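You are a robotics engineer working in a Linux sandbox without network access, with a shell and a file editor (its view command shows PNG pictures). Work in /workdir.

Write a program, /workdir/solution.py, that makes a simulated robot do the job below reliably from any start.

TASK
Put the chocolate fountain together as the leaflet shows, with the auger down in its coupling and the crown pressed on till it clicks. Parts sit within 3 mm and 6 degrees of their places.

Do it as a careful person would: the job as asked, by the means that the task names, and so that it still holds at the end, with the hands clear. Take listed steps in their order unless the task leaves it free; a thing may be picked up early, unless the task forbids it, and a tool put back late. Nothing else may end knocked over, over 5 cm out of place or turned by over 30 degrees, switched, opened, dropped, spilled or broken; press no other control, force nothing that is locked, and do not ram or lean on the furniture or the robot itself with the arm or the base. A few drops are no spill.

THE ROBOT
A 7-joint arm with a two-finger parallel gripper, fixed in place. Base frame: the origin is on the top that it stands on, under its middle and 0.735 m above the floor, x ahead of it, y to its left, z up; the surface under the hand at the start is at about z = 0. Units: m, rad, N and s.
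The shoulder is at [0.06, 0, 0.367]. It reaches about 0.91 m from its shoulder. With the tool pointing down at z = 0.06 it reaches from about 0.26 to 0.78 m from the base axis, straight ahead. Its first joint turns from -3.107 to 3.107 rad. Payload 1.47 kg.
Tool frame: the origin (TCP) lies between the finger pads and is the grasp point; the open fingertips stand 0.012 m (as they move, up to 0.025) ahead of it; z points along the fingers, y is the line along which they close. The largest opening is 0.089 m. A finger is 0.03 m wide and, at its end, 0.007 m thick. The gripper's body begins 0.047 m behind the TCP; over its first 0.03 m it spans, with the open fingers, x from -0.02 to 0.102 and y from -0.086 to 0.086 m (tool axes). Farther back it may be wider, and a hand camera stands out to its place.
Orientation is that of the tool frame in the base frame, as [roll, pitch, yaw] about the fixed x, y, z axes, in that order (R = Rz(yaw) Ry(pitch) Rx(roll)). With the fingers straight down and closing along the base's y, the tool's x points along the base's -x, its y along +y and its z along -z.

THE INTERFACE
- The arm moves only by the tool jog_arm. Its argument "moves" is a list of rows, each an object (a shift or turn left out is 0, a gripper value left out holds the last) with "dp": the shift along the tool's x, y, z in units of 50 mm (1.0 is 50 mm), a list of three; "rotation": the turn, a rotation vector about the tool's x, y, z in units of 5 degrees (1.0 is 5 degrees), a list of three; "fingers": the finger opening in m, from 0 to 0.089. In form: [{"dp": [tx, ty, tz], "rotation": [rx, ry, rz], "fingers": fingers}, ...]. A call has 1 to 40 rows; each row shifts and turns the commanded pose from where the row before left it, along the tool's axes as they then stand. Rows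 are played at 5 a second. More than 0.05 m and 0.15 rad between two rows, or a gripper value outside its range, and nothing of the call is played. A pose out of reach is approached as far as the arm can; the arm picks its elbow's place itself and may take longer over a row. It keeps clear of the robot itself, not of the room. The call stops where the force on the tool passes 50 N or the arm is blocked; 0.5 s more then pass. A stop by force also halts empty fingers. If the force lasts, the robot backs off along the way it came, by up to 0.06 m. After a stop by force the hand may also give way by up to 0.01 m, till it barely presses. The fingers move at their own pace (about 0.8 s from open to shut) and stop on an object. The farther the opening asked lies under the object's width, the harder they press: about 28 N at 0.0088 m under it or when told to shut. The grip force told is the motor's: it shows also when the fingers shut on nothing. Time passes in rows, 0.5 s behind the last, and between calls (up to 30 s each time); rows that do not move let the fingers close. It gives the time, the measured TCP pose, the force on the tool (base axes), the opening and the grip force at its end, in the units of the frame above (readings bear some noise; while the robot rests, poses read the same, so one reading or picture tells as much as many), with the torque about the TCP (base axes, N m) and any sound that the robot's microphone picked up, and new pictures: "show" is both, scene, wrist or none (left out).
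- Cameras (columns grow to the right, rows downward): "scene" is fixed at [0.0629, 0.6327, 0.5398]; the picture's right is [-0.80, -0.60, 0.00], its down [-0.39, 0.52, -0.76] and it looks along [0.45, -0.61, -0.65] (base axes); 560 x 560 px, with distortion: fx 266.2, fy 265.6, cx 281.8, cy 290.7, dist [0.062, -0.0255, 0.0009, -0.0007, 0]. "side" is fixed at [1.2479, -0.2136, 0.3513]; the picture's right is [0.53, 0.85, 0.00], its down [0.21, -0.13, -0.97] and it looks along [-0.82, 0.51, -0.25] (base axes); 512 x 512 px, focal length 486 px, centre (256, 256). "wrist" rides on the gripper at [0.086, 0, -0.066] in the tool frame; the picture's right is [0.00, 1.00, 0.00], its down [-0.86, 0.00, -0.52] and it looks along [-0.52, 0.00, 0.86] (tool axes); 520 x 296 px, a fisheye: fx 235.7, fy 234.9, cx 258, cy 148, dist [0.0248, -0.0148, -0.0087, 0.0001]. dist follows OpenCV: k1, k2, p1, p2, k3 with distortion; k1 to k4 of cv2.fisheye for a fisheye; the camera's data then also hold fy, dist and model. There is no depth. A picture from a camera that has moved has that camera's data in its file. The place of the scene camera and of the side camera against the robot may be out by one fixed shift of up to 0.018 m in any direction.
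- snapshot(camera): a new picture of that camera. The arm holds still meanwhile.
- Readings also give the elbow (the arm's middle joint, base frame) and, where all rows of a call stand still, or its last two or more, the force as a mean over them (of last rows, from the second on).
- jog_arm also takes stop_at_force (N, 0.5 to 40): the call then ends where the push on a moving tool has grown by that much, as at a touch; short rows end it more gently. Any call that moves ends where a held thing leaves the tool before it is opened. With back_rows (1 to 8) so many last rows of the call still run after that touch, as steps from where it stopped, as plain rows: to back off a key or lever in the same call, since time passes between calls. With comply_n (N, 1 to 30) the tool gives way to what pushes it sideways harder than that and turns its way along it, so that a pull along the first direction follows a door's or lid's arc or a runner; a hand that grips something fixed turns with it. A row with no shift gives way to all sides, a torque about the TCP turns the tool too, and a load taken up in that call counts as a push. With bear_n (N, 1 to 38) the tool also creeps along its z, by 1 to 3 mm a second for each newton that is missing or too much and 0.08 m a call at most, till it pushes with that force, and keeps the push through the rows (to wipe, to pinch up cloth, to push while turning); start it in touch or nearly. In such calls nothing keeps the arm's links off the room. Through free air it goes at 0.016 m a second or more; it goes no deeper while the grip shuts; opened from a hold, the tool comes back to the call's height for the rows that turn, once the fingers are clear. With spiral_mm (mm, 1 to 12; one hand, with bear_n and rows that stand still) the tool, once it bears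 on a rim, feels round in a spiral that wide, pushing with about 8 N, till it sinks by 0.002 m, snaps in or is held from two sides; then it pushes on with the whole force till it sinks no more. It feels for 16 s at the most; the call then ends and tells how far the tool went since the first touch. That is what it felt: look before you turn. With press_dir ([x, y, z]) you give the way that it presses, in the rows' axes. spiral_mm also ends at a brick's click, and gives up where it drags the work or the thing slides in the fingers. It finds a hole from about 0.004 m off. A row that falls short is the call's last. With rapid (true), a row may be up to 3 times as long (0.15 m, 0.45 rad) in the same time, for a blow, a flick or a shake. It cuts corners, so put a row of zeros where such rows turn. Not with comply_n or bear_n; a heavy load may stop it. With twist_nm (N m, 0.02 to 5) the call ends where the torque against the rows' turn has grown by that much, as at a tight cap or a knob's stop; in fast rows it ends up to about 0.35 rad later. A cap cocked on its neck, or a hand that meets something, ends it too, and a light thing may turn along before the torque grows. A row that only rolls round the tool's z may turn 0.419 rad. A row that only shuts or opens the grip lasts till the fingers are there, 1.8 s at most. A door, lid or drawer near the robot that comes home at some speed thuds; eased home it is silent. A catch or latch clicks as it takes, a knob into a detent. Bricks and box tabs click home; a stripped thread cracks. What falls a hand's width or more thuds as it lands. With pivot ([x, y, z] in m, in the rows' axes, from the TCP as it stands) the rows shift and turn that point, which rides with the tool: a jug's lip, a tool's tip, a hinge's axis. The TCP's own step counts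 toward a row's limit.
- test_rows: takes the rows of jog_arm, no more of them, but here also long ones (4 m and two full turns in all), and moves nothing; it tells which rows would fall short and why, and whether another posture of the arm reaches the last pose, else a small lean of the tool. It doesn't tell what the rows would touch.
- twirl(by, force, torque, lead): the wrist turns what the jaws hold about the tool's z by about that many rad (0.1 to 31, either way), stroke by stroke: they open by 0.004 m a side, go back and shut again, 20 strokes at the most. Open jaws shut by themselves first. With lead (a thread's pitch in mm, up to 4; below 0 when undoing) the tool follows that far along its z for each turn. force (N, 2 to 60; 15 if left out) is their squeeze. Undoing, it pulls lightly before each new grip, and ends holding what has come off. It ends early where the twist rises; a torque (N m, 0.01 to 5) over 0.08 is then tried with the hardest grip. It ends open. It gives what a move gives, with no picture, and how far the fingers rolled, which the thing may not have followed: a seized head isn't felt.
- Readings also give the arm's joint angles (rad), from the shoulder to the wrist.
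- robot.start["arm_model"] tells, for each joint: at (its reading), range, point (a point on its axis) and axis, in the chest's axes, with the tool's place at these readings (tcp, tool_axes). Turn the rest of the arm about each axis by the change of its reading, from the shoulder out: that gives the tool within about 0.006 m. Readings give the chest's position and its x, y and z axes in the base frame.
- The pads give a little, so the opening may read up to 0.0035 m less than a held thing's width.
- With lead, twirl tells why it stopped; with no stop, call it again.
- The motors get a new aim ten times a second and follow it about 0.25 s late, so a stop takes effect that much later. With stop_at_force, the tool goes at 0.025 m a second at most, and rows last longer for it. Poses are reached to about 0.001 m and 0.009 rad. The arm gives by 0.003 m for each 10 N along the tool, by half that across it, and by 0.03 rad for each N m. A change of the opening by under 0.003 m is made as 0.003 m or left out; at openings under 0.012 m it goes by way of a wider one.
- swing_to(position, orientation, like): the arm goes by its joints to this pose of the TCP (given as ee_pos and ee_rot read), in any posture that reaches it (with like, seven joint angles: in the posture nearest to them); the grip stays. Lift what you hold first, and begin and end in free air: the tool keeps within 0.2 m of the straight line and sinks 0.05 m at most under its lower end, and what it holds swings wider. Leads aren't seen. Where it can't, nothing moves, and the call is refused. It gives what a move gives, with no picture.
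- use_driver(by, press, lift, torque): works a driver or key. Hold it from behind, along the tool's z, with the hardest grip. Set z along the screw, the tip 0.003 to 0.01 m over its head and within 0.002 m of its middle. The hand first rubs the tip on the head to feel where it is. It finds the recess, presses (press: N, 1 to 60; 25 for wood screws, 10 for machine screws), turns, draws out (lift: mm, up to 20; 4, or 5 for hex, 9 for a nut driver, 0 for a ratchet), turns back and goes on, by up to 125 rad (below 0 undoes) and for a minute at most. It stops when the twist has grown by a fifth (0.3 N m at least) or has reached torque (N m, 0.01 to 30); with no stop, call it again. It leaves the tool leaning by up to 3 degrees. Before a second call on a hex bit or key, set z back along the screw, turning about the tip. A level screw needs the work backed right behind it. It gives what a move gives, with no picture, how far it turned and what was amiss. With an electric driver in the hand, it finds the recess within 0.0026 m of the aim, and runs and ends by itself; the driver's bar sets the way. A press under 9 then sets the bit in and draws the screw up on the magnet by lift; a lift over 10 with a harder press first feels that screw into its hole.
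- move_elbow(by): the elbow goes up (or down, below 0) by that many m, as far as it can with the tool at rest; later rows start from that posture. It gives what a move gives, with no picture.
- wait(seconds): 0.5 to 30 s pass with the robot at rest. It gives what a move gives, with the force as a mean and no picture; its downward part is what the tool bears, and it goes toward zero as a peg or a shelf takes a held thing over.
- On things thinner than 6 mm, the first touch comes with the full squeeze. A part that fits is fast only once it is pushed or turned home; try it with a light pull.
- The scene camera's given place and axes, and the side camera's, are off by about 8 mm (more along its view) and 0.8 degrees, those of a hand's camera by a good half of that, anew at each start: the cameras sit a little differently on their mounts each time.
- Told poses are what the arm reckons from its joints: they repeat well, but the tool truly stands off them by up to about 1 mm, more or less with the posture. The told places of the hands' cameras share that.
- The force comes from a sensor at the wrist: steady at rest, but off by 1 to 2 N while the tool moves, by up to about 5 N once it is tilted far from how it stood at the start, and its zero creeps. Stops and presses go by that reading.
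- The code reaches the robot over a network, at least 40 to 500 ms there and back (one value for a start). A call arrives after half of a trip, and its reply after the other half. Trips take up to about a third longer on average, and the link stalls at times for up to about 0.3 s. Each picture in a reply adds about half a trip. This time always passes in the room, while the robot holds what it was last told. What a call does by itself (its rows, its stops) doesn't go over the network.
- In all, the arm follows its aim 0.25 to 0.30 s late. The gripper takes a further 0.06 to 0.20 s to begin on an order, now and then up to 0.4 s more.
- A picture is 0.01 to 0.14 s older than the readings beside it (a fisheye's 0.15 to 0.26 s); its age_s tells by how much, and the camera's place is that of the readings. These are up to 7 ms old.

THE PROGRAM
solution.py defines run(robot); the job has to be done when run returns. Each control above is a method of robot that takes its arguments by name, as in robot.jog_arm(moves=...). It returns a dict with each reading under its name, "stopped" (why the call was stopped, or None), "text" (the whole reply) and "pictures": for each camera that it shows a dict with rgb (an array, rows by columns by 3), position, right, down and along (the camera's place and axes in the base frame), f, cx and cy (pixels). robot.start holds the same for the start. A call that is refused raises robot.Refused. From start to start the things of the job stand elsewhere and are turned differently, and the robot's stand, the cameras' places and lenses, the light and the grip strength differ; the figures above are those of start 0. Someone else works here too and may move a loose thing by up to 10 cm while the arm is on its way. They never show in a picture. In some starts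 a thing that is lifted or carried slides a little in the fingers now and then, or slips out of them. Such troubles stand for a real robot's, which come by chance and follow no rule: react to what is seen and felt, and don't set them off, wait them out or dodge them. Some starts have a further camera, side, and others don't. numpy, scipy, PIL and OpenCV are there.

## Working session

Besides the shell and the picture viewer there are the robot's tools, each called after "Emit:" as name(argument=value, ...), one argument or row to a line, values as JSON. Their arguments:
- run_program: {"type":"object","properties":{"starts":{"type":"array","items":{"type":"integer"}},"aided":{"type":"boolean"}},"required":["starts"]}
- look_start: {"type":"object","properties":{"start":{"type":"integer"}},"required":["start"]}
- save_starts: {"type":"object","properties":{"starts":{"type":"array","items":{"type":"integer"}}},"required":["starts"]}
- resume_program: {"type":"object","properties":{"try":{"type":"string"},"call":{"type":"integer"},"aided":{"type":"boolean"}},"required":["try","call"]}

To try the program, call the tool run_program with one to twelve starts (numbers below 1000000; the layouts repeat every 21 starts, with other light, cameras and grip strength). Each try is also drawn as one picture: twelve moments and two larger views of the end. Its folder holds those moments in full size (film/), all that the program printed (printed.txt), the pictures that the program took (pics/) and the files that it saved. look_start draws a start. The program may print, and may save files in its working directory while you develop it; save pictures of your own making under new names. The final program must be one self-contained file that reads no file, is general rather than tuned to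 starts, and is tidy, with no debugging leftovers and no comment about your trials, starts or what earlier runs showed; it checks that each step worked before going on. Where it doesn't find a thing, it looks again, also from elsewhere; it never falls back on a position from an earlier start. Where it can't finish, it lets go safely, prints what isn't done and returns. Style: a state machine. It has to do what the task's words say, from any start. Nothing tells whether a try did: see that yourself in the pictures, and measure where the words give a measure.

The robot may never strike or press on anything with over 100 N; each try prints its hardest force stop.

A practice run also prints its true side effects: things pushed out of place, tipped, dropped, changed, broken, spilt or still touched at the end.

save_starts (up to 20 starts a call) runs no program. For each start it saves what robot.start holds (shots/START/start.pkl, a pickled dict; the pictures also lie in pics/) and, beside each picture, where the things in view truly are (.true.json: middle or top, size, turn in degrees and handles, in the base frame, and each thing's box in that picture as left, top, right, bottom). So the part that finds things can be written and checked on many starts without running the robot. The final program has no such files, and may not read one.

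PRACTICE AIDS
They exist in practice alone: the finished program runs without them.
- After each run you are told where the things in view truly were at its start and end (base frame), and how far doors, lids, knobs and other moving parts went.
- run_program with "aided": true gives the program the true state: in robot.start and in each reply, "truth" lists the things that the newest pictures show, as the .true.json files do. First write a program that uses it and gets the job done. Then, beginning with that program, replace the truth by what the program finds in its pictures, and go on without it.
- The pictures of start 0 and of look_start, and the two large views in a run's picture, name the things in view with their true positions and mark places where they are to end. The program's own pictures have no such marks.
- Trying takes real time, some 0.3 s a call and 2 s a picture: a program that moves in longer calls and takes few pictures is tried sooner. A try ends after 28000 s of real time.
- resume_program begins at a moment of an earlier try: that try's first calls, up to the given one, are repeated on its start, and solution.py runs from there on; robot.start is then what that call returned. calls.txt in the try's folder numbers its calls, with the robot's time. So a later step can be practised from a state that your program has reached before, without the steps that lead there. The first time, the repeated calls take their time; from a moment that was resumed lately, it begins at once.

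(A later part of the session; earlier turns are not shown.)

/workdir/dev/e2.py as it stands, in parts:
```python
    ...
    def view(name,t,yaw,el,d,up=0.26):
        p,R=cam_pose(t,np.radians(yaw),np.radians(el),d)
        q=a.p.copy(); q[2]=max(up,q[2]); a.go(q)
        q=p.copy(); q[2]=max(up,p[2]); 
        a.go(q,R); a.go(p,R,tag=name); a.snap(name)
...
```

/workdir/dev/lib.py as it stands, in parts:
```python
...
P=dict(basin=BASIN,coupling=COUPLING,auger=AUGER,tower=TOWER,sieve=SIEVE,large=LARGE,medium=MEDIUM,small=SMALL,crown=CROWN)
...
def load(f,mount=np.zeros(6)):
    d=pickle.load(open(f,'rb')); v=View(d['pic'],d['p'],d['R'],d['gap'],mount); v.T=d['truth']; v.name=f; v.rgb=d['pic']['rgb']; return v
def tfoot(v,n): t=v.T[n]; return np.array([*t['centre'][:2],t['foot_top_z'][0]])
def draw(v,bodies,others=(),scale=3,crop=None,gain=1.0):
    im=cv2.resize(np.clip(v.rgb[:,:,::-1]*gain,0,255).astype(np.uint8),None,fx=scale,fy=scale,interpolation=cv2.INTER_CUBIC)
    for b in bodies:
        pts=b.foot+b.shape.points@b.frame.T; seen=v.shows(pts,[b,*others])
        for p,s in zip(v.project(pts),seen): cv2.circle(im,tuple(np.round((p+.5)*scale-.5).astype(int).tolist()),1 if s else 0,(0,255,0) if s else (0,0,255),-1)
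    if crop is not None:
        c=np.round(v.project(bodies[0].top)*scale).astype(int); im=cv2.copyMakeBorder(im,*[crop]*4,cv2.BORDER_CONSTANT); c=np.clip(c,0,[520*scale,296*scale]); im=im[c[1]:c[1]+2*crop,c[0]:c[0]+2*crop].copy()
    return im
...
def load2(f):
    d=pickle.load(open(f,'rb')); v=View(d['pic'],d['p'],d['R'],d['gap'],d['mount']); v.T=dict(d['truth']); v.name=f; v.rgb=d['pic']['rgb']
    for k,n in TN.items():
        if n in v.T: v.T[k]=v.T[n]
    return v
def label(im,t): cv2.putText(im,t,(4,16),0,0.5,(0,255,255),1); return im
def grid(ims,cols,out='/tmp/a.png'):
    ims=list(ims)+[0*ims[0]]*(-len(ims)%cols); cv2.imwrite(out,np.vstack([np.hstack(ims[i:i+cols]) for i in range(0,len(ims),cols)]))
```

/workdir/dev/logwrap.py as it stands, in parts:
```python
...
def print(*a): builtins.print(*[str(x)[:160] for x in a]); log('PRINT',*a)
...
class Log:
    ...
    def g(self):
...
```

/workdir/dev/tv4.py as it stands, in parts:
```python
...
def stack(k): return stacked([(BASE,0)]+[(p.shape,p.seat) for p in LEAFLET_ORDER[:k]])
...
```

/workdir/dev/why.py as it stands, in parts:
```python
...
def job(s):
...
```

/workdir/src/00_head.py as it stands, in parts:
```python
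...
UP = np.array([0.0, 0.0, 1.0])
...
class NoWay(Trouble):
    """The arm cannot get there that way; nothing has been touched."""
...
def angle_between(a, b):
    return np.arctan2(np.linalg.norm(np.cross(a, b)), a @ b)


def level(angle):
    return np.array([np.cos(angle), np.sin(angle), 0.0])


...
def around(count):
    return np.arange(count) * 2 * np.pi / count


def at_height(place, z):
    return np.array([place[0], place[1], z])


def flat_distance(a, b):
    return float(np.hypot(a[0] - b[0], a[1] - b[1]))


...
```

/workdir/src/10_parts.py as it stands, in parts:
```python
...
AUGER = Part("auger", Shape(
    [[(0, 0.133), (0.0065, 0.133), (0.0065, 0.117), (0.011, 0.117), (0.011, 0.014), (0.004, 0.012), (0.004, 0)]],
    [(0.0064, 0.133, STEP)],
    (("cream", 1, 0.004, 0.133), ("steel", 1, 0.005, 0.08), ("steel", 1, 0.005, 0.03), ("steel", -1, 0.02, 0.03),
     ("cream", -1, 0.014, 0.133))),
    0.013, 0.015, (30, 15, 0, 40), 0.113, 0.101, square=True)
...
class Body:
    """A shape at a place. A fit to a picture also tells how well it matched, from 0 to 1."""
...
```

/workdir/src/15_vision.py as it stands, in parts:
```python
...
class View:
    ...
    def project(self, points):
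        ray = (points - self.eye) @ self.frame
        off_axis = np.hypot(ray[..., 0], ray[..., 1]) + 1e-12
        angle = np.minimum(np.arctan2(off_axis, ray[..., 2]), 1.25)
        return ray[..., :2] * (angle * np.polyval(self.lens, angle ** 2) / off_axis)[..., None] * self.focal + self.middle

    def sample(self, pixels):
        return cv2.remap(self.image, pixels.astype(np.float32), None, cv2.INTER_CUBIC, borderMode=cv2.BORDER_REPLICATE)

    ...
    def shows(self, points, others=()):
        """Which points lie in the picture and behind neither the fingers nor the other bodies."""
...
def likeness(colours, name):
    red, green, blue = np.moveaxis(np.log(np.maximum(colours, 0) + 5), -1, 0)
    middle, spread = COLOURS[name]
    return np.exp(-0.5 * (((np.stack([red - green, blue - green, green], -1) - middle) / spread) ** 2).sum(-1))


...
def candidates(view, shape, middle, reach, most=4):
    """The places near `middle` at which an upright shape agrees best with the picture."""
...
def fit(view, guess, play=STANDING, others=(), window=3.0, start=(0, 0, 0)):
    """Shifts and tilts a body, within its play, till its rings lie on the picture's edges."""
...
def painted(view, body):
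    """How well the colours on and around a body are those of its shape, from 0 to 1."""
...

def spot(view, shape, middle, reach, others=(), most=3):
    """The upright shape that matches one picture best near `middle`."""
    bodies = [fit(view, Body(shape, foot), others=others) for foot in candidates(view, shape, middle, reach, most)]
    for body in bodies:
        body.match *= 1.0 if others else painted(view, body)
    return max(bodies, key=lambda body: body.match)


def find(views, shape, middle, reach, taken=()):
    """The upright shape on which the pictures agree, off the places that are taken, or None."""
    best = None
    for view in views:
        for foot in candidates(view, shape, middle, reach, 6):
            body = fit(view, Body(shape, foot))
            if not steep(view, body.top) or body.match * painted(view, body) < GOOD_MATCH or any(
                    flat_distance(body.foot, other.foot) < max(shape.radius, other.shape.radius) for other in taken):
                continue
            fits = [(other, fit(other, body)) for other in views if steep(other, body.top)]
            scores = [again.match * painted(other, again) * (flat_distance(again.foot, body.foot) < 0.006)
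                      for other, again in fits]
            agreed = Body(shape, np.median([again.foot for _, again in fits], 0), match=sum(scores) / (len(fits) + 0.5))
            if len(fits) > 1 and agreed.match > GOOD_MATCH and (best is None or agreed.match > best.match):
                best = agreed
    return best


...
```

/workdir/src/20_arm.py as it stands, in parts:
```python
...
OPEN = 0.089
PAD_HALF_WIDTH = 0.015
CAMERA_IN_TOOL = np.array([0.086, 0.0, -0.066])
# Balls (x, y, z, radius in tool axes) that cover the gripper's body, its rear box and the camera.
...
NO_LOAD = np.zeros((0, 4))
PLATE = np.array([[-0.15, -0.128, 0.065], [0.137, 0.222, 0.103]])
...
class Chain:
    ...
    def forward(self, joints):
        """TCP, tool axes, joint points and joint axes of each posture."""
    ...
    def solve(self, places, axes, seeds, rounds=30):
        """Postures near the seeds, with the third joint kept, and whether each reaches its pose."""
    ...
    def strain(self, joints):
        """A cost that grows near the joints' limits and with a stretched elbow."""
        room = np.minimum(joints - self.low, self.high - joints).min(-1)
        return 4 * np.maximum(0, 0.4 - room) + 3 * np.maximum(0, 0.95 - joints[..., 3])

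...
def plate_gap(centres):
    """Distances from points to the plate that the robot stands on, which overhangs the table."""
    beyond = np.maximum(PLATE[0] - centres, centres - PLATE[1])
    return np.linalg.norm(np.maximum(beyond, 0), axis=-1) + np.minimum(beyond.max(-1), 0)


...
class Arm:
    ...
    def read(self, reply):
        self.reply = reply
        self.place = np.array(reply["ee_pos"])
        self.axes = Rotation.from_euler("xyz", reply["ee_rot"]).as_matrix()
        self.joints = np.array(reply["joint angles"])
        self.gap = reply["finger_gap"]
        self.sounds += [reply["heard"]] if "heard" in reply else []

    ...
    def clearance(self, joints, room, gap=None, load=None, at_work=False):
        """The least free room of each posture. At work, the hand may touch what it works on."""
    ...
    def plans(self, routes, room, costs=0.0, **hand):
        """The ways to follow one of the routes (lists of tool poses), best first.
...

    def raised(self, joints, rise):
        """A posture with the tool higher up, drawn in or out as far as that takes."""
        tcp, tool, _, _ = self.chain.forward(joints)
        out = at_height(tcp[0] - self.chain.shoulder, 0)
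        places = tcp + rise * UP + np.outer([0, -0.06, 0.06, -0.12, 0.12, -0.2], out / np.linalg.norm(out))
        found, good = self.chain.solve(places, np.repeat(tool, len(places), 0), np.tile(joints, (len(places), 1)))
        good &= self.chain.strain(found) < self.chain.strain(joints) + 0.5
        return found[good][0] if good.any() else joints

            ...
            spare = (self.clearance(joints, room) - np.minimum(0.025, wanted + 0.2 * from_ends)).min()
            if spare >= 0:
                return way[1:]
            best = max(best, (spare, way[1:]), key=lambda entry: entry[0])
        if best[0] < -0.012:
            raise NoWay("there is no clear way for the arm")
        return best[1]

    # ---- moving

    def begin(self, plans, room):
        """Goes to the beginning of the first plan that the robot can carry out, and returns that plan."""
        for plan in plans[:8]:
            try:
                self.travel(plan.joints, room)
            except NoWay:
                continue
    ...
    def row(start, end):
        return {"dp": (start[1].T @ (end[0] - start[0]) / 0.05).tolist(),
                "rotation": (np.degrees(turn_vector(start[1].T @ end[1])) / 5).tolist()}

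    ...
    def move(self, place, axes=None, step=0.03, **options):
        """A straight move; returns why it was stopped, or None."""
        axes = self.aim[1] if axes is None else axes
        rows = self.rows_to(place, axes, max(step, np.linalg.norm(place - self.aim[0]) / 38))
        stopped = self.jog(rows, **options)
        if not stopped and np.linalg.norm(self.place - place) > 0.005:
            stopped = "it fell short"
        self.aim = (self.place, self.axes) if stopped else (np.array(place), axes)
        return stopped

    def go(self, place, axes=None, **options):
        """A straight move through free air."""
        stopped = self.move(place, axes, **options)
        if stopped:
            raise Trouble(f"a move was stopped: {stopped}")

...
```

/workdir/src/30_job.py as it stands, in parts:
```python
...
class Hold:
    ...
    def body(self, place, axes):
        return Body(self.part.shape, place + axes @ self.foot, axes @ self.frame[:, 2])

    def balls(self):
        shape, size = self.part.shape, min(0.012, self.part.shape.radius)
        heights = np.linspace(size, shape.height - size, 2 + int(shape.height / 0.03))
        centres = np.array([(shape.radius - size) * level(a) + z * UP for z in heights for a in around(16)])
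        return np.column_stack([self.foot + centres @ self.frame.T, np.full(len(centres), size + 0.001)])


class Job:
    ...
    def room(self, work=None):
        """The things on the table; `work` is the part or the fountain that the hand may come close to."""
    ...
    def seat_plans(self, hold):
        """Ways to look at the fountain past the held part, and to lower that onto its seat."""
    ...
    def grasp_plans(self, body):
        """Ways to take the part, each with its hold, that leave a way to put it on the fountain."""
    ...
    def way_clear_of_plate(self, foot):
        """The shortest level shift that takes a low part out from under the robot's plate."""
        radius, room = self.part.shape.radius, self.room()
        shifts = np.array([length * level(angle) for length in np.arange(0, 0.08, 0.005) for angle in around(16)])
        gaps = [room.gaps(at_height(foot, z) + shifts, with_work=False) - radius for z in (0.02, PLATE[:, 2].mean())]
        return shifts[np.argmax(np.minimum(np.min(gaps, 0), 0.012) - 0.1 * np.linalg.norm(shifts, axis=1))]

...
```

```bash
cd /workdir; python - <<'E'
s=open('src/20_arm.py').read()
a=s.index('    def raised('); b=s.index('    # ---- moving')
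s=s[:a]+'''    def ladder(self, joints, room):
        """Postures that take the tool up step by step, aside where things or the arm's reach are in the way."""
        shifts = np.array([rise * UP + side * level(angle) for rise, side in ((0.05, 0.025), (0.05, 0.05), (0.03, 0.06))
                           for angle in around(10)] + [0.05 * UP])
        rungs = [joints]
        for _ in range(7):
            tcp, tool, _, _ = self.chain.forward(rungs[-1])
            seeds = np.tile(rungs[-1], (len(shifts), 1))
            found, good = self.chain.solve(tcp + shifts, np.repeat(tool, len(shifts), 0), seeds, 15)
            if not good.any():
                break
            free = np.minimum(self.clearance(found, room), self.clearance((found + seeds) / 2, room))
            cost = 100 * np.maximum(0, 0.03 - free) + self.chain.strain(found) + 0.5 * np.abs(found - seeds).max(1)
            cost += 3 * np.hypot(shifts[:, 0], shifts[:, 1]) - 15 * shifts[:, 2]
            rungs.append(found[good][cost[good].argmin()])
        return rungs

    def way_to(self, goal, room):
        """Postures that lead to the goal, as low and as few as the things in the way allow."""
        ends = np.array([self.joints, goal])
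        end_places, end_free = self.chain.forward(ends)[0], self.clearance(ends, room)

        def spare(start, end):
            joints = np.linspace(start, end, 3 + int(np.abs(end - start).max() / 0.05))
            from_ends = np.linalg.norm(self.chain.forward(joints)[0][:, None] - end_places, axis=2)
            return (self.clearance(joints, room) - np.minimum(0.025, (end_free - 0.002 + 0.2 * from_ends).min(1))).min()

        if spare(*ends) >= 0:
            return [goal]
        ups, downs = self.ladder(self.joints, room), self.ladder(goal, room)
        best = -1.0, None
        for i, j in sorted(np.ndindex(len(ups), len(downs)), key=sum):
            best = max(best, (spare(ups[i], downs[j]), ups[:i + 1] + downs[j::-1]), key=lambda entry: entry[0])
            if best[0] >= 0:
                break
        rungs, way, at = best[1], [], 0
        while at < len(rungs) - 1:
            ahead = next((k for k in range(len(rungs) - 1, at + 1, -1) if spare(rungs[at], rungs[k]) >= 0), at + 1)
            if spare(rungs[at], rungs[ahead]) < -0.012:
                raise NoWay("there is no clear way for the arm")
            at = ahead
            way.append(rungs[at])
        return way

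'''+s[b:]
s=s.replace('''        if not stopped and np.linalg.norm(self.place - place) > 0.005:
            stopped = "it fell short"
''','''        if not stopped and np.linalg.norm(self.place - place) > 0.003:
            stopped = FELL_SHORT
''')
s=s.replace('''        """A straight move through free air."""
        stopped = self.move(place, axes, **options)
''','''        """A straight move through free air. After a press, the first try may only take up the arm's give."""
        axes = self.aim[1] if axes is None else axes
        stopped = self.move(place, axes, **options)
        if stopped == FELL_SHORT:
            stopped = self.move(place, axes, **options)
''')
s=s.replace("PAD_HALF_WIDTH = 0.015\n",'FELL_SHORT = "it fell short"\nPAD_HALF_WIDTH = 0.015\n')
open('src/20_arm.py','w').write(s)
E
cat > dev/feas2.py <<'E'
exec(open('dev/why.py').read().split("if __name__")[0])
for s in map(int,sys.argv[1:]):
    J=job(s); a=J.arm; row=[]; t0=time.time()
    def to(plans,room):
        for k,p in enumerate(plans[:8]):
            try: w=a.way_to(p.joints,room)
            except NoWay: continue
            qs=[a.joints]+w; c=a.clearance(np.vstack([np.linspace(x,y,20) for x,y in zip(qs,qs[1:])]),room).min()
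            a.joints=p.joints; return p,'%s%d:%.0f'%('!%d '%k if k else '',len(w),1000*c)
        return None,'FAIL'
    def jog(pl,ax):
        tcp,tool,_,_=a.chain.forward(a.joints)
        for x in np.linspace(tcp[0],pl,4)[1:]: q,g=a.chain.solve(x[None],ax[None],a.joints[None]); a.joints=q[0]
        return '' if g[0] else 'SHORT'
    for n,p in P.items():
        b=J.loose[p.name]; a.gap=p.opening; o=J.grasp_plans(b)
        pl,m=to([x[0] for x in o],J.room())
        if pl is None: row.append(n+' FAIL'); del J.loose[p.name]; J.fitted+=1; continue
        h=next(h for x,h in o if x is pl); m+=jog(*pl.route[1]); J.hold=h; a.load=h.balls(); a.gap=p.width
        sh=J.way_clear_of_plate(b.foot) if p.shape.height<PLATE[0,2] and plate_gap(at_height(b.foot,0.08))<p.shape.radius+0.008 else 0*UP
        m+=jog(pl.route[1][0]+0.031*UP+sh+at_height(pl.route[0][0]-pl.route[1][0],0),pl.route[1][1])
        sp,m2=to(J.seat_plans(h),J.room('fountain')); row.append('%s %s>%s'%(n[:3],m,m2))
        if sp: jog(sp.route[-1][0]+(-0.06*sp.route[-1][1][:,2] if n in('sieve','large','medium','small') else (p.depth+.03)*UP),sp.route[-1][1])
        J.hold=None; a.load=NO_LOAD; del J.loose[p.name]; J.fitted+=1
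    print(s,'%.0fs'%(time.time()-t0),'|'.join(row),flush=True)
E
export OMP_NUM_THREADS=1; (python dev/feas2.py 0 1 2 3 4 5 6 7 8 9 10 > /tmp/f1.txt 2>&1 &) ; python dev/feas2.py 11 12 13 14 15 16 17 18 19 20 > /tmp/f2.txt 2>&1; sleep 20; cat /tmp/f1.txt /tmp/f2.txt
cat > dev/t1.py <<'E'
exec(open('dev/lib.py').read())
ims=[]
for f in [f for f in sorted(glob.glob('runs/014_start18/*_auger.pkl')) if 'search' not in f][:12]+sorted(glob.glob('runs/01[34]_start[035]/*lift_auger.pkl')):
    v=load2(f); t=v.T['auger']; b=Body(AUGER.shape,tfoot(v,'auger'))
    ims.append(label(draw(v,[b],scale=3,crop=170,gain=1.3),f[-24:]+' %d'%t['tilt']))
grid(ims,4)
E
python dev/t1.py
```

```text
0 9s bas 2:29>3:13|cou 2:28>3:13|aug 1:31>2:23|tow 1:25>2:22|sie 2:38>2:19|lar 3:11>2:22|med 2:15>2:21|sma 2:10>2:18|cro 2:33>2:22
1 9s bas 2:2>3:22|cou 2:28>2:13|aug 1:31>2:23|tow 1:25>2:22|sie 2:38>2:19|lar 3:11>2:22|med 2:15>2:21|sma 2:10>2:18|cro 2:33>1:22
2 8s bas 2:33>3:12|cou 2:25>4:13|aug 1:30>3:23|tow 1:25>2:22|sie 2:38>2:19|lar 3:11>2:22|med 2:15>2:21|sma 2:10>2:18|cro 1:26>1:22
3 8s bas 2:39>4:22|cou 3:21>3:5|aug 1:31>3:23|tow 1:26>2:22|sie 2:38>2:19|lar 3:11>2:22|med 2:15>2:21|sma 2:10>2:18|cro 1:29>1:22
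4 8s bas 2:29>3:13|cou 2:28>3:13|aug 1:31>2:23|tow 1:25>2:22|sie 2:38>2:19|lar 3:11>2:22|med 2:15>2:21|sma 2:10>2:18|cro 2:33>2:22
5 9s bas 1:37>3:22|cou 2:28>2:13|aug 1:31>2:23|tow 1:32>2:22|sie 3:15>3:9|lar 2:6>3:22|med 1:15>3:21|sma 3:10>4:18|cro 3:33>3:22
6 9s bas 1:43>3:22|cou 2:28>3:13|aug 1:31>2:23|tow 1:31>2:22|sie 2:17SHORT>2:19|lar 2:6>2:22|med 2:15>3:21|sma 3:10>3:18|cro 2:20>2:13
7 9s bas 2:42>4:1|cou 2:28>2:13|aug 1:31>2:23|tow 1:25>2:22|sie 2:38>2:19|lar 2:11>2:22|med 2:15>3:21|sma 2:10>2:18|cro 2:33>1:22
8 9s bas 2:36>4:13|cou 3:23>3:13|aug 1:31>3:23|tow 1:25>2:22|sie 2:38>2:19|lar 3:11>2:22|med 2:15>2:21|sma 2:10>2:18|cro 2:33>2:22
9 10s bas 1:43>3:22|cou 2:19>3:13|aug 1:31>2:23|tow 1:30>2:22|sie 4:18>3:12|lar 3:6>3:22|med 2:15>3:21|sma 3:10>3:18|cro 2:33>2:22
10 8s bas 2:33>3:12|cou 2:28>2:13|aug 1:31>2:23|tow 1:25>2:22|sie 2:38>2:19|lar 3:11>2:22|med 2:15>2:21|sma 2:10>2:18|cro 2:27>1:22
11 9s bas 2:31>4:22|cou 3:28>2:13|aug 1:31>2:23|tow 1:25>2:22|sie 2:38>2:19|lar 3:11>2:22|med 2:15>2:21|sma 2:10>2:18|cro 2:33>1:22
12 11s bas 1:43>3:22|cou 2:21>3:13|aug 1:31>2:23|tow 1:31>2:22|sie 2:17SHORT>2:19|lar 2:6>2:22|med 2:15>3:21|sma 3:10>3:18|cro 2:20>2:13
13 10s bas 1:43>3:22|cou 2:28>2:13|aug 1:31>2:23|tow 1:31>2:22|sie 2:17SHORT>2:19|lar 2:6>2:22|med 2:15>3:21|sma 3:10>3:18|cro 2:20>2:13
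14 9s bas 1:33>3:22|cou 2:29>2:13|aug 1:31>2:23|tow 1:32>2:22|sie 4:18>3:12|lar 3:6>3:22|med 2:15>3:21|sma 3:10>3:18|cro 2:33>2:22
15 9s bas 1:43>3:22|cou 2:24>3:13|aug 1:31>2:23|tow 1:31>2:22|sie 2:17SHORT>2:19|lar 2:6>2:22|med 2:15>3:21|sma 3:10>3:18|cro 2:30>1:22
16 8s bas 2:34>3:22|cou 2:28>3:13|aug 1:31>3:23|tow 1:25>2:22|sie 2:38>2:17|lar 3:11>2:22|med 2:15>2:21|sma 2:10>2:18|cro 2:33>1:22
17 8s bas 2:39>4:12|cou 2:28>3:13|aug 1:31>3:23|tow 1:25>2:22|sie 2:38>2:19|lar 3:11>2:22|med 2:15>2:21|sma 2:10>2:18|cro 2:33>2:22
18 11s bas 1:43>3:22|cou 2:11>2:13|aug 1:31>2:23|tow 1:31>2:22|sie 2:17SHORT>2:19|lar 2:6>2:22|med 2:15>3:21|sma 3:10>3:18|cro 2:20>2:13
19 9s bas 2:31>4:22|cou 2:27>2:13|aug 1:31>2:23|tow 1:25>2:22|sie 2:38>2:19|lar 3:11>2:22|med 2:15>2:21|sma 2:10>2:18|cro 2:33>1:22
20 9s bas 2:29>3:13|cou 3:24>3:13|aug 1:31>2:23|tow 1:25>2:22|sie 2:38>2:19|lar 3:11>2:22|med 2:15>2:21|sma 2:10>2:18|cro 2:33>2:22
```

View /tmp/a.png

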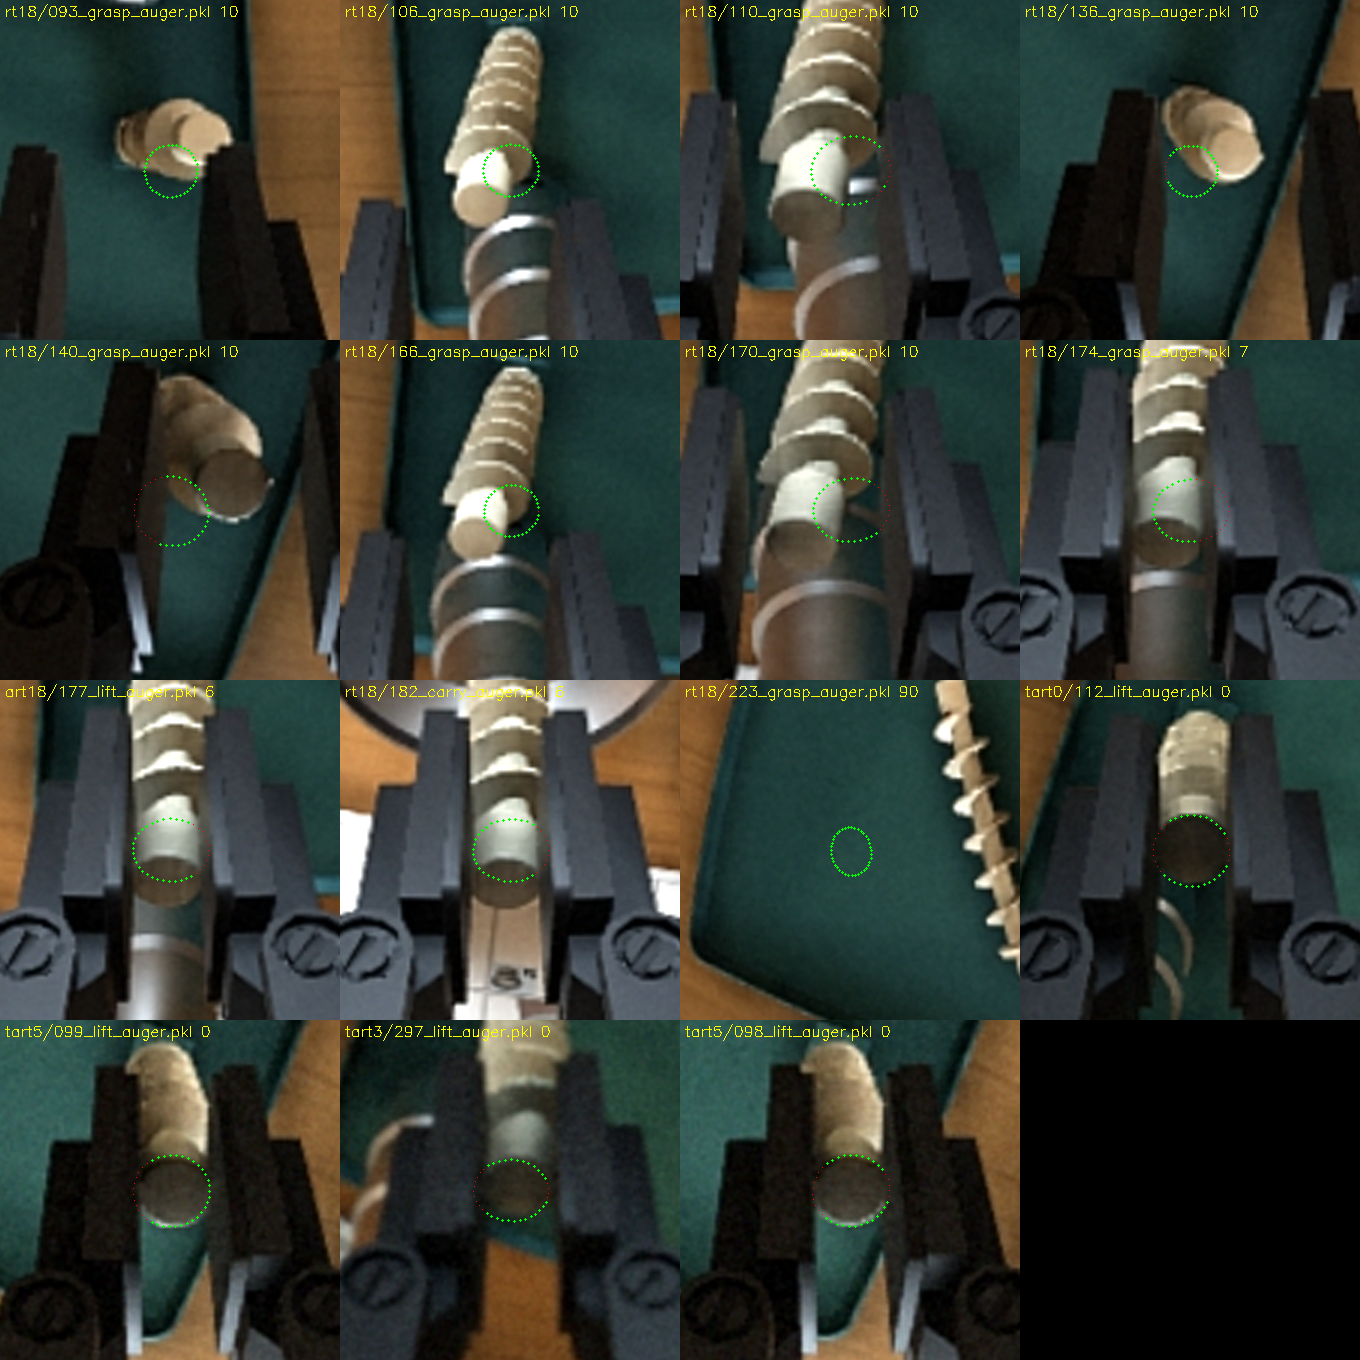

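```bash
cd /workdir; cat > dev/t3.py <<'E'
exec(open('dev/lib.py').read())
def auger_lean(view, body, END=0.111, R=0.0105):
    steps=np.arange(-0.028,0.0281,0.0007)
    offs=np.stack([*np.meshgrid(steps,steps),np.zeros((len(steps),)*2)],-1).reshape(-1,3)
    ups=body.up+offs/END; ups/=np.linalg.norm(ups,axis=1,keepdims=True)
    ends=body.top-END*ups
    away=np.cross(ups,np.cross(ends-view.eye,ups)); away/=-np.linalg.norm(away,axis=1,keepdims=True)+1e-9
    ang=np.radians(np.arange(-75,76,15))
    ways=np.cos(ang)[:,None]*away[:,None]+np.sin(ang)[:,None]*np.cross(ups,away)[:,None]
    def pale(p): return likeness(view.sample(view.project(p)),'steel')**0.25
    seen=view.shows(ends[:,None]+R*ways)
    step=(pale(ends[:,None]+(R-0.0015)*ways)-pale(ends[:,None]+(R+0.0015)*ways))*seen
    spine=pale(body.top-np.linspace(0.03,END,6)[:,None]*ups[:,None]+0.006*away[:,None]).min(1)
    sc=step.sum(1)/np.maximum(seen.sum(1),6)*spine
    k=sc.argmax(); return ups[k],sc[k],ends[k][None]+R*ways[k]
mounts=pickle.load(open('dev/mount011.pkl','rb'))
V=[load(f,mounts[int(f.split('start')[1][0])]) for f in sorted(glob.glob('runs/011_*/*auger_pre.pkl')+glob.glob('runs/011_*/*auger_held.pkl'))]
V+=[load2(f) for f in sorted(glob.glob('runs/01[34]_*/*lift_auger.pkl')+glob.glob('runs/01[34]_*/*grasp_auger.pkl'))]
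ims=[]
for v in V:
    t=v.T['auger']
    if t['tilt']>20: continue
    b=Body(AUGER.shape,tfoot(v,'auger'))
    b=fit(v,b) if t['tilt']<2 else max([fit(v,Body(AUGER.shape,f)) for f in candidates(v,AUGER.shape,b.foot,0.02,8)],key=lambda x:x.match-40*abs(flat_distance(x.foot,b.foot)-0.066*np.sin(np.radians(t['tilt']))))
    up,sc,pts=auger_lean(v,b); fw=np.cross(UP,v.axes[:,1]); tu=b.top-t['centre']; tu/=np.linalg.norm(tu)
    if t['tilt']<2: tu=UP
    print(v.name[5:],'tilt',t['tilt'],'gap %.3f'%v.gap,'m %.2f sc %.2f'%(b.match,sc),'pitch %.1f roll %.1f'%(np.degrees((up-tu)@fw),np.degrees((up-tu)@v.axes[:,1])),'| %.1f'%np.degrees(angle_between(up,UP)))
    im=draw(v,[b],scale=2)
    for p in v.project(pts): cv2.circle(im,tuple(np.round((p+.5)*2-.5).astype(int).tolist()),1,(0,0,255),-1)
    c=np.round(v.project(b.top-0.04*UP)*2).astype(int); im=cv2.copyMakeBorder(im,*[90]*4,cv2.BORDER_CONSTANT); ims.append(im[c[1]:c[1]+180,c[0]+20:c[0]+160].copy())
grid(ims,11)
E
python dev/t3.py
```

```text
011_start1/083_auger_pre.pkl tilt 0 gap 0.033 m 0.73 sc 0.73 pitch -1.1 roll -0.0 | 1.1
011_start1/090_auger_held.pkl tilt 0 gap 0.013 m 0.60 sc 0.79 pitch -1.1 roll 0.4 | 1.1
011_start2/073_auger_pre.pkl tilt 0 gap 0.033 m 0.69 sc 0.78 pitch -1.4 roll 0.0 | 1.4
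011_start2/080_auger_held.pkl tilt 0 gap 0.013 m 0.62 sc 0.76 pitch -1.8 roll 0.4 | 1.8
011_start3/082_auger_pre.pkl tilt 0 gap 0.033 m 0.69 sc 0.67 pitch -1.3 roll 0.3 | 1.3
011_start3/092_auger_held.pkl tilt 0 gap 0.013 m 0.50 sc 0.72 pitch -1.3 roll -0.3 | 1.3
011_start5/078_auger_pre.pkl tilt 0 gap 0.033 m 0.78 sc 0.67 pitch -1.6 roll 0.4 | 1.6
011_start5/088_auger_held.pkl tilt 0 gap 0.013 m 0.71 sc 0.76 pitch -1.0 roll -0.6 | 1.1
011_start6/078_auger_pre.pkl tilt 0 gap 0.033 m 0.61 sc 0.60 pitch -1.8 roll -0.0 | 1.8
011_start6/085_auger_held.pkl tilt 0 gap 0.013 m 0.58 sc 0.63 pitch -1.4 roll -0.4 | 1.5
013_start0/101_grasp_auger.pkl tilt 0 gap 0.024 m 0.58 sc 0.78 pitch 12.9 roll 0.6 | 13.0
013_start0/105_grasp_auger.pkl tilt 0 gap 0.024 m 0.58 sc 0.83 pitch -0.7 roll -0.2 | 0.7
013_start0/109_grasp_auger.pkl tilt 0 gap 0.013 m 0.79 sc 0.84 pitch -0.5 roll 0.2 | 0.5
013_start0/112_lift_auger.pkl tilt 0 gap 0.013 m 0.78 sc 0.84 pitch -0.5 roll 0.2 | 0.5
013_start5/088_grasp_auger.pkl tilt 0 gap 0.024 m 0.67 sc 0.68 pitch -1.5 roll 0.2 | 1.5
013_start5/092_grasp_auger.pkl tilt 0 gap 0.024 m 0.80 sc 0.70 pitch -1.3 roll -0.3 | 1.3
013_start5/096_grasp_auger.pkl tilt 0 gap 0.013 m 0.82 sc 0.77 pitch -1.1 roll -0.8 | 1.3
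013_start5/099_lift_auger.pkl tilt 0 gap 0.013 m 0.79 sc 0.67 pitch -0.7 roll -0.9 | 1.1
014_start18/093_grasp_auger.pkl tilt 10 gap 0.024 m 0.63 sc 0.69 pitch -1.2 roll -12.5 | 9.5
014_start18/106_grasp_auger.pkl tilt 10 gap 0.024 m 0.54 sc 0.78 pitch -1.0 roll -0.7 | 11.2
014_start18/110_grasp_auger.pkl tilt 10 gap 0.024 m 0.52 sc 0.77 pitch -0.9 roll -0.5 | 11.7
014_start18/136_grasp_auger.pkl tilt 10 gap 0.024 m 0.64 sc 0.71 pitch 9.0 roll -10.1 | 12.9
014_start18/140_grasp_auger.pkl tilt 10 gap 0.024 m 0.63 sc 0.56 pitch -0.5 roll -0.5 | 8.9
014_start18/166_grasp_auger.pkl tilt 10 gap 0.024 m 0.59 sc 0.79 pitch -1.5 roll -0.9 | 10.7
014_start18/170_grasp_auger.pkl tilt 10 gap 0.024 m 0.55 sc 0.74 pitch -1.5 roll -0.3 | 11.6
014_start18/174_grasp_auger.pkl tilt 7 gap 0.014 m 0.59 sc 0.74 pitch -1.7 roll -0.9 | 9.6
014_start18/177_lift_auger.pkl tilt 6 gap 0.013 m 0.60 sc 0.78 pitch -7.2 roll -1.2 | 1.5
014_start3/214_grasp_auger.pkl tilt 0 gap 0.024 m 0.74 sc 0.65 pitch 14.1 roll 0.8 | 14.2
014_start3/218_grasp_auger.pkl tilt 0 gap 0.024 m 0.56 sc 0.42 pitch -1.6 roll -0.1 | 1.6
014_start3/232_grasp_auger.pkl tilt 0 gap 0.024 m 0.70 sc 0.66 pitch 13.6 roll 0.4 | 13.8
014_start3/236_grasp_auger.pkl tilt 0 gap 0.024 m 0.61 sc 0.50 pitch -1.0 roll -0.4 | 1.1
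014_start3/250_grasp_auger.pkl tilt 0 gap 0.024 m 0.66 sc 0.70 pitch -1.4 roll 0.4 | 1.5
014_start3/254_grasp_auger.pkl tilt 0 gap 0.024 m 0.61 sc 0.71 pitch -1.3 roll -0.1 | 1.3
014_start3/268_grasp_auger.pkl tilt 0 gap 0.024 m 0.63 sc 0.62 pitch 13.8 roll 0.6 | 13.9
014_start3/272_grasp_auger.pkl tilt 0 gap 0.024 m 0.64 sc 0.51 pitch -1.4 roll -0.4 | 1.5
014_start3/286_grasp_auger.pkl tilt 0 gap 0.024 m 0.63 sc 0.71 pitch -1.5 roll 0.2 | 1.5
014_start3/290_grasp_auger.pkl tilt 0 gap 0.024 m 0.53 sc 0.73 pitch -1.5 roll 0.2 | 1.5
014_start3/294_grasp_auger.pkl tilt 0 gap 0.013 m 0.40 sc 0.68 pitch -1.5 roll 0.2 | 1.5
014_start3/297_lift_auger.pkl tilt 0 gap 0.013 m 0.49 sc 0.72 pitch -1.9 roll -0.1 | 1.9
014_start5/087_grasp_auger.pkl tilt 0 gap 0.024 m 0.63 sc 0.59 pitch -1.6 roll -0.2 | 1.6
014_start5/091_grasp_auger.pkl tilt 0 gap 0.024 m 0.78 sc 0.68 pitch -1.3 roll -0.3 | 1.3
014_start5/095_grasp_auger.pkl tilt 0 gap 0.013 m 0.92 sc 0.76 pitch -0.7 roll -0.9 | 1.1
014_start5/098_lift_auger.pkl tilt 0 gap 0.013 m 0.83 sc 0.69 pitch -0.6 roll -0.6 | 0.8
```

View /tmp/a.png

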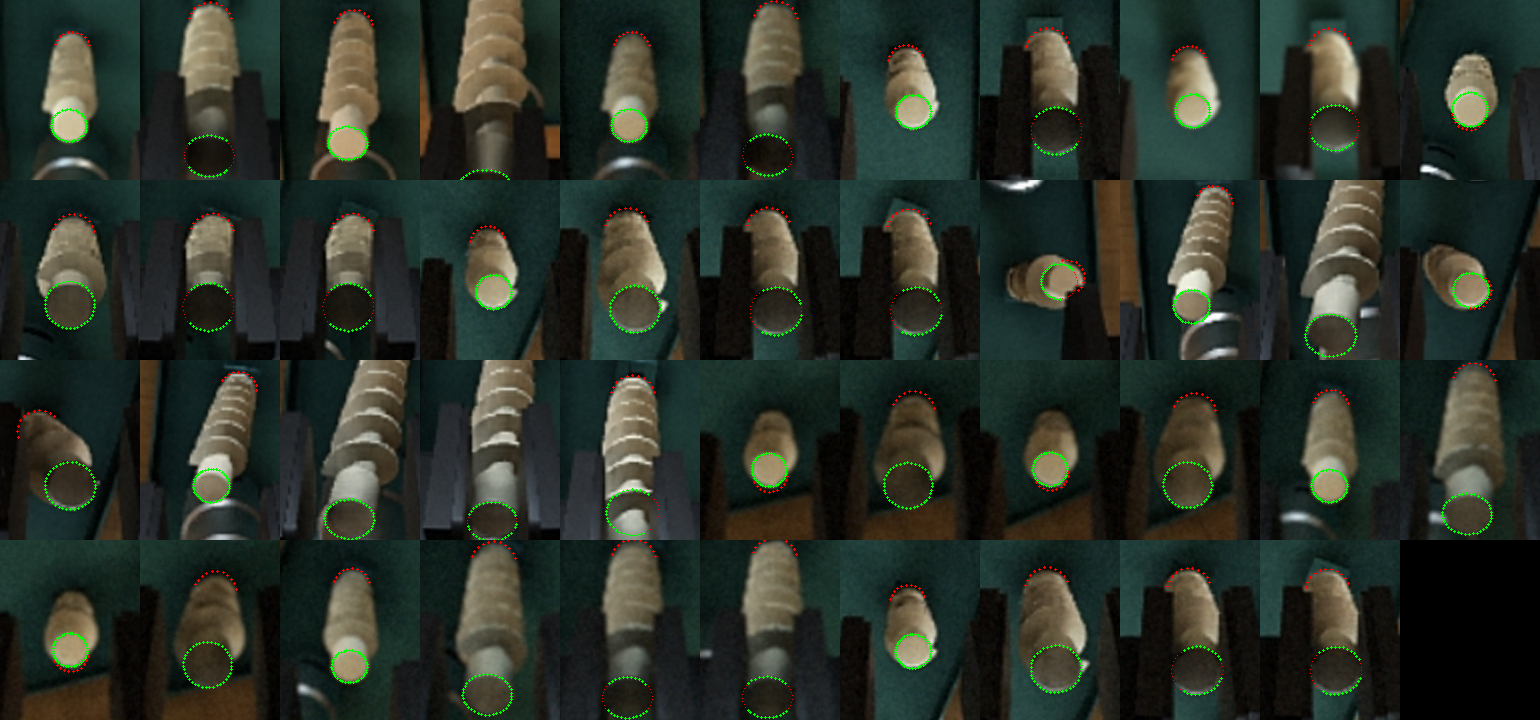

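```bash
cd /workdir; python - <<'E'
s=open('src/15_vision.py').read()
s=s.replace('''def find(views,''','''def leaning(view, auger):
    """The auger with its head kept and its lean measured, from where its pale flights end over the tray."""
    length, radius, steps = 0.118, 0.0117, np.arange(-0.25, 0.251, 0.006)
    ups = auger.up + np.stack([*np.meshgrid(steps, steps), np.zeros((len(steps),) * 2)], -1).reshape(-1, 3)
    ups /= np.linalg.norm(ups, axis=1, keepdims=True)
    ends = auger.top - length * ups
    facing = np.cross(ups, np.cross(view.eye - ends, ups))
    off_axis = np.linalg.norm(facing, axis=1)
    facing /= off_axis[:, None] + 1e-9
    arc = np.radians(np.arange(-75, 76, 15))[:, None]
    ways = np.cos(arc) * facing[:, None] + np.sin(arc) * np.cross(ups, facing)[:, None]
    inside, outside, spine = (likeness(view.sample(view.project(points)), "steel") ** 0.25 for points in (
        ends[:, None] + (radius - 0.0015) * ways, ends[:, None] + (radius + 0.0015) * ways,
        auger.top - np.linspace(0.03, length, 6)[:, None] * ups[:, None] + 0.006 * facing[:, None]))
    seen = view.shows(ends[:, None] + radius * ways)
    scores = ((inside - outside) * seen).sum(1) / np.maximum(seen.sum(1), 6) * spine.min(1)
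    scores *= np.minimum(1, off_axis / 0.025)
    up = ups[scores.argmax()]
    if scores.max() < 0.25 or angle_between(up, auger.up) < np.radians(1.7):
        return auger
    return Body(auger.shape, auger.top - auger.shape.height * up, up, auger.match)


def find(views,''')
a=s.index('def spot('); b=s.index('def leaning(')
s=s[:a]+'''def spot(view, shape, middle, reach, others=(), most=3, may_lean=False):
    """The standing shape that matches one picture best near `middle`."""
    bodies = [fit(view, Body(shape, foot), others=others) for foot in candidates(view, shape, middle, reach, most)]
    if may_lean:
        bodies = [leaning(view, body) for body in bodies]
    for body in bodies:
        body.match *= 1.0 if others else painted(view, body)
    return max(bodies, key=lambda body: body.match)


'''+s[b:]
open('src/15_vision.py','w').write(s)
E
cat > dev/t3.py <<'E'
exec(open('dev/lib.py').read())
mounts=pickle.load(open('dev/mount011.pkl','rb'))
V=[load(f,mounts[int(f.split('start')[1][0])]) for f in sorted(glob.glob('runs/011_*/*auger_pre.pkl'))]
V+=[load2(f) for f in sorted(glob.glob('runs/01[34]_*/*grasp_auger.pkl'))]
for v in V:
    t=v.T['auger']
    if t['tilt']>20 or v.gap<0.02: continue
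    f=tfoot(v,'auger'); t0=time.time()
    b=spot(v,AUGER.shape,f+[0.008,0.005,0],0.03,most=6,may_lean=True)
    print(v.name[5:],'z %.3f'%v.place[2],'tilt',t['tilt'],'m %.2f'%b.match,'| %.1f'%np.degrees(angle_between(b.up,UP)),((b.top+b.foot)/2-t['centre'])*1000,'%.1fs'%(time.time()-t0))
E
python dev/t3.py
```

```text
011_start1/083_auger_pre.pkl z 0.206 tilt 0 m 0.73 | 0.0 [-0.37 -0.23  0.5 ] 0.3s
011_start2/073_auger_pre.pkl z 0.203 tilt 0 m 0.69 | 0.0 [0.2  0.75 0.5 ] 0.3s
011_start3/082_auger_pre.pkl z 0.206 tilt 0 m 0.67 | 0.0 [-0.34 -0.53  0.5 ] 0.3s
011_start5/078_auger_pre.pkl z 0.208 tilt 0 m 0.77 | 0.0 [-0.71 -0.49  0.5 ] 0.3s
011_start6/078_auger_pre.pkl z 0.207 tilt 0 m 0.62 | 0.0 [-0.91  0.02  0.5 ] 0.3s
013_start0/101_grasp_auger.pkl z 0.206 tilt 0 m 0.62 | 0.0 [ 0.03 -0.29  0.5 ] 0.3s
013_start0/105_grasp_auger.pkl z 0.154 tilt 0 m 0.45 | 6.2 [ 0.87 -5.6   0.88] 0.3s
013_start5/088_grasp_auger.pkl z 0.206 tilt 0 m 0.68 | 0.0 [-0.39  0.06  0.5 ] 0.3s
013_start5/092_grasp_auger.pkl z 0.155 tilt 0 m 0.79 | 0.0 [0.12 0.31 0.5 ] 0.4s
014_start18/093_grasp_auger.pkl z 0.206 tilt 10 m 0.64 | 9.1 [ 0.35  0.7  -0.66] 0.3s
014_start18/106_grasp_auger.pkl z 0.205 tilt 10 m 0.57 | 10.0 [ 0.53 -0.61 -0.5 ] 0.4s
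014_start18/110_grasp_auger.pkl z 0.153 tilt 10 m 0.60 | 7.7 [ 2.54 11.23 -0.9 ] 0.4s
014_start18/136_grasp_auger.pkl z 0.206 tilt 10 m 0.59 | 9.2 [-0.62 -0.25 -0.64] 0.4s
014_start18/140_grasp_auger.pkl z 0.154 tilt 10 m 0.07 | 8.8 [-0.78 -0.43 -0.72] 0.4s
014_start18/166_grasp_auger.pkl z 0.205 tilt 10 m 0.54 | 10.0 [ 0.53 -0.76 -0.5 ] 0.4s
014_start18/170_grasp_auger.pkl z 0.153 tilt 10 m 0.37 | 6.6 [ 0.99  4.04 -1.06] 0.3s
014_start3/214_grasp_auger.pkl z 0.206 tilt 0 m 0.77 | 0.0 [ 0.36 -0.42  0.5 ] 0.4s
014_start3/218_grasp_auger.pkl z 0.154 tilt 0 m 0.09 | 4.6 [-1.    3.31  0.71] 0.4s
014_start3/232_grasp_auger.pkl z 0.206 tilt 0 m 0.68 | 0.0 [ 0.27 -0.32  0.5 ] 0.4s
014_start3/236_grasp_auger.pkl z 0.154 tilt 0 m 0.18 | 2.9 [0.01 3.15 0.59] 0.4s
014_start3/250_grasp_auger.pkl z 0.205 tilt 0 m 0.66 | 0.0 [-1.43 -0.93  0.5 ] 0.3s
014_start3/254_grasp_auger.pkl z 0.153 tilt 0 m 0.32 | 11.9 [-6.86 -9.8   1.92] 0.4s
014_start3/268_grasp_auger.pkl z 0.206 tilt 0 m 0.64 | 0.0 [-0.06 -0.3   0.5 ] 0.4s
014_start3/272_grasp_auger.pkl z 0.154 tilt 0 m 0.19 | 3.6 [0.07 4.16 0.63] 0.4s
014_start3/286_grasp_auger.pkl z 0.205 tilt 0 m 0.63 | 0.0 [-1.48 -1.07  0.5 ] 0.4s
014_start3/290_grasp_auger.pkl z 0.153 tilt 0 m 0.51 | 6.5 [-2.85 -5.82  0.92] 0.4s
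014_start5/087_grasp_auger.pkl z 0.206 tilt 0 m 0.64 | 0.0 [-0.22  0.14  0.5 ] 0.3s
014_start5/091_grasp_auger.pkl z 0.154 tilt 0 m 0.62 | 0.0 [0.08 0.5  0.5 ] 0.4s
```

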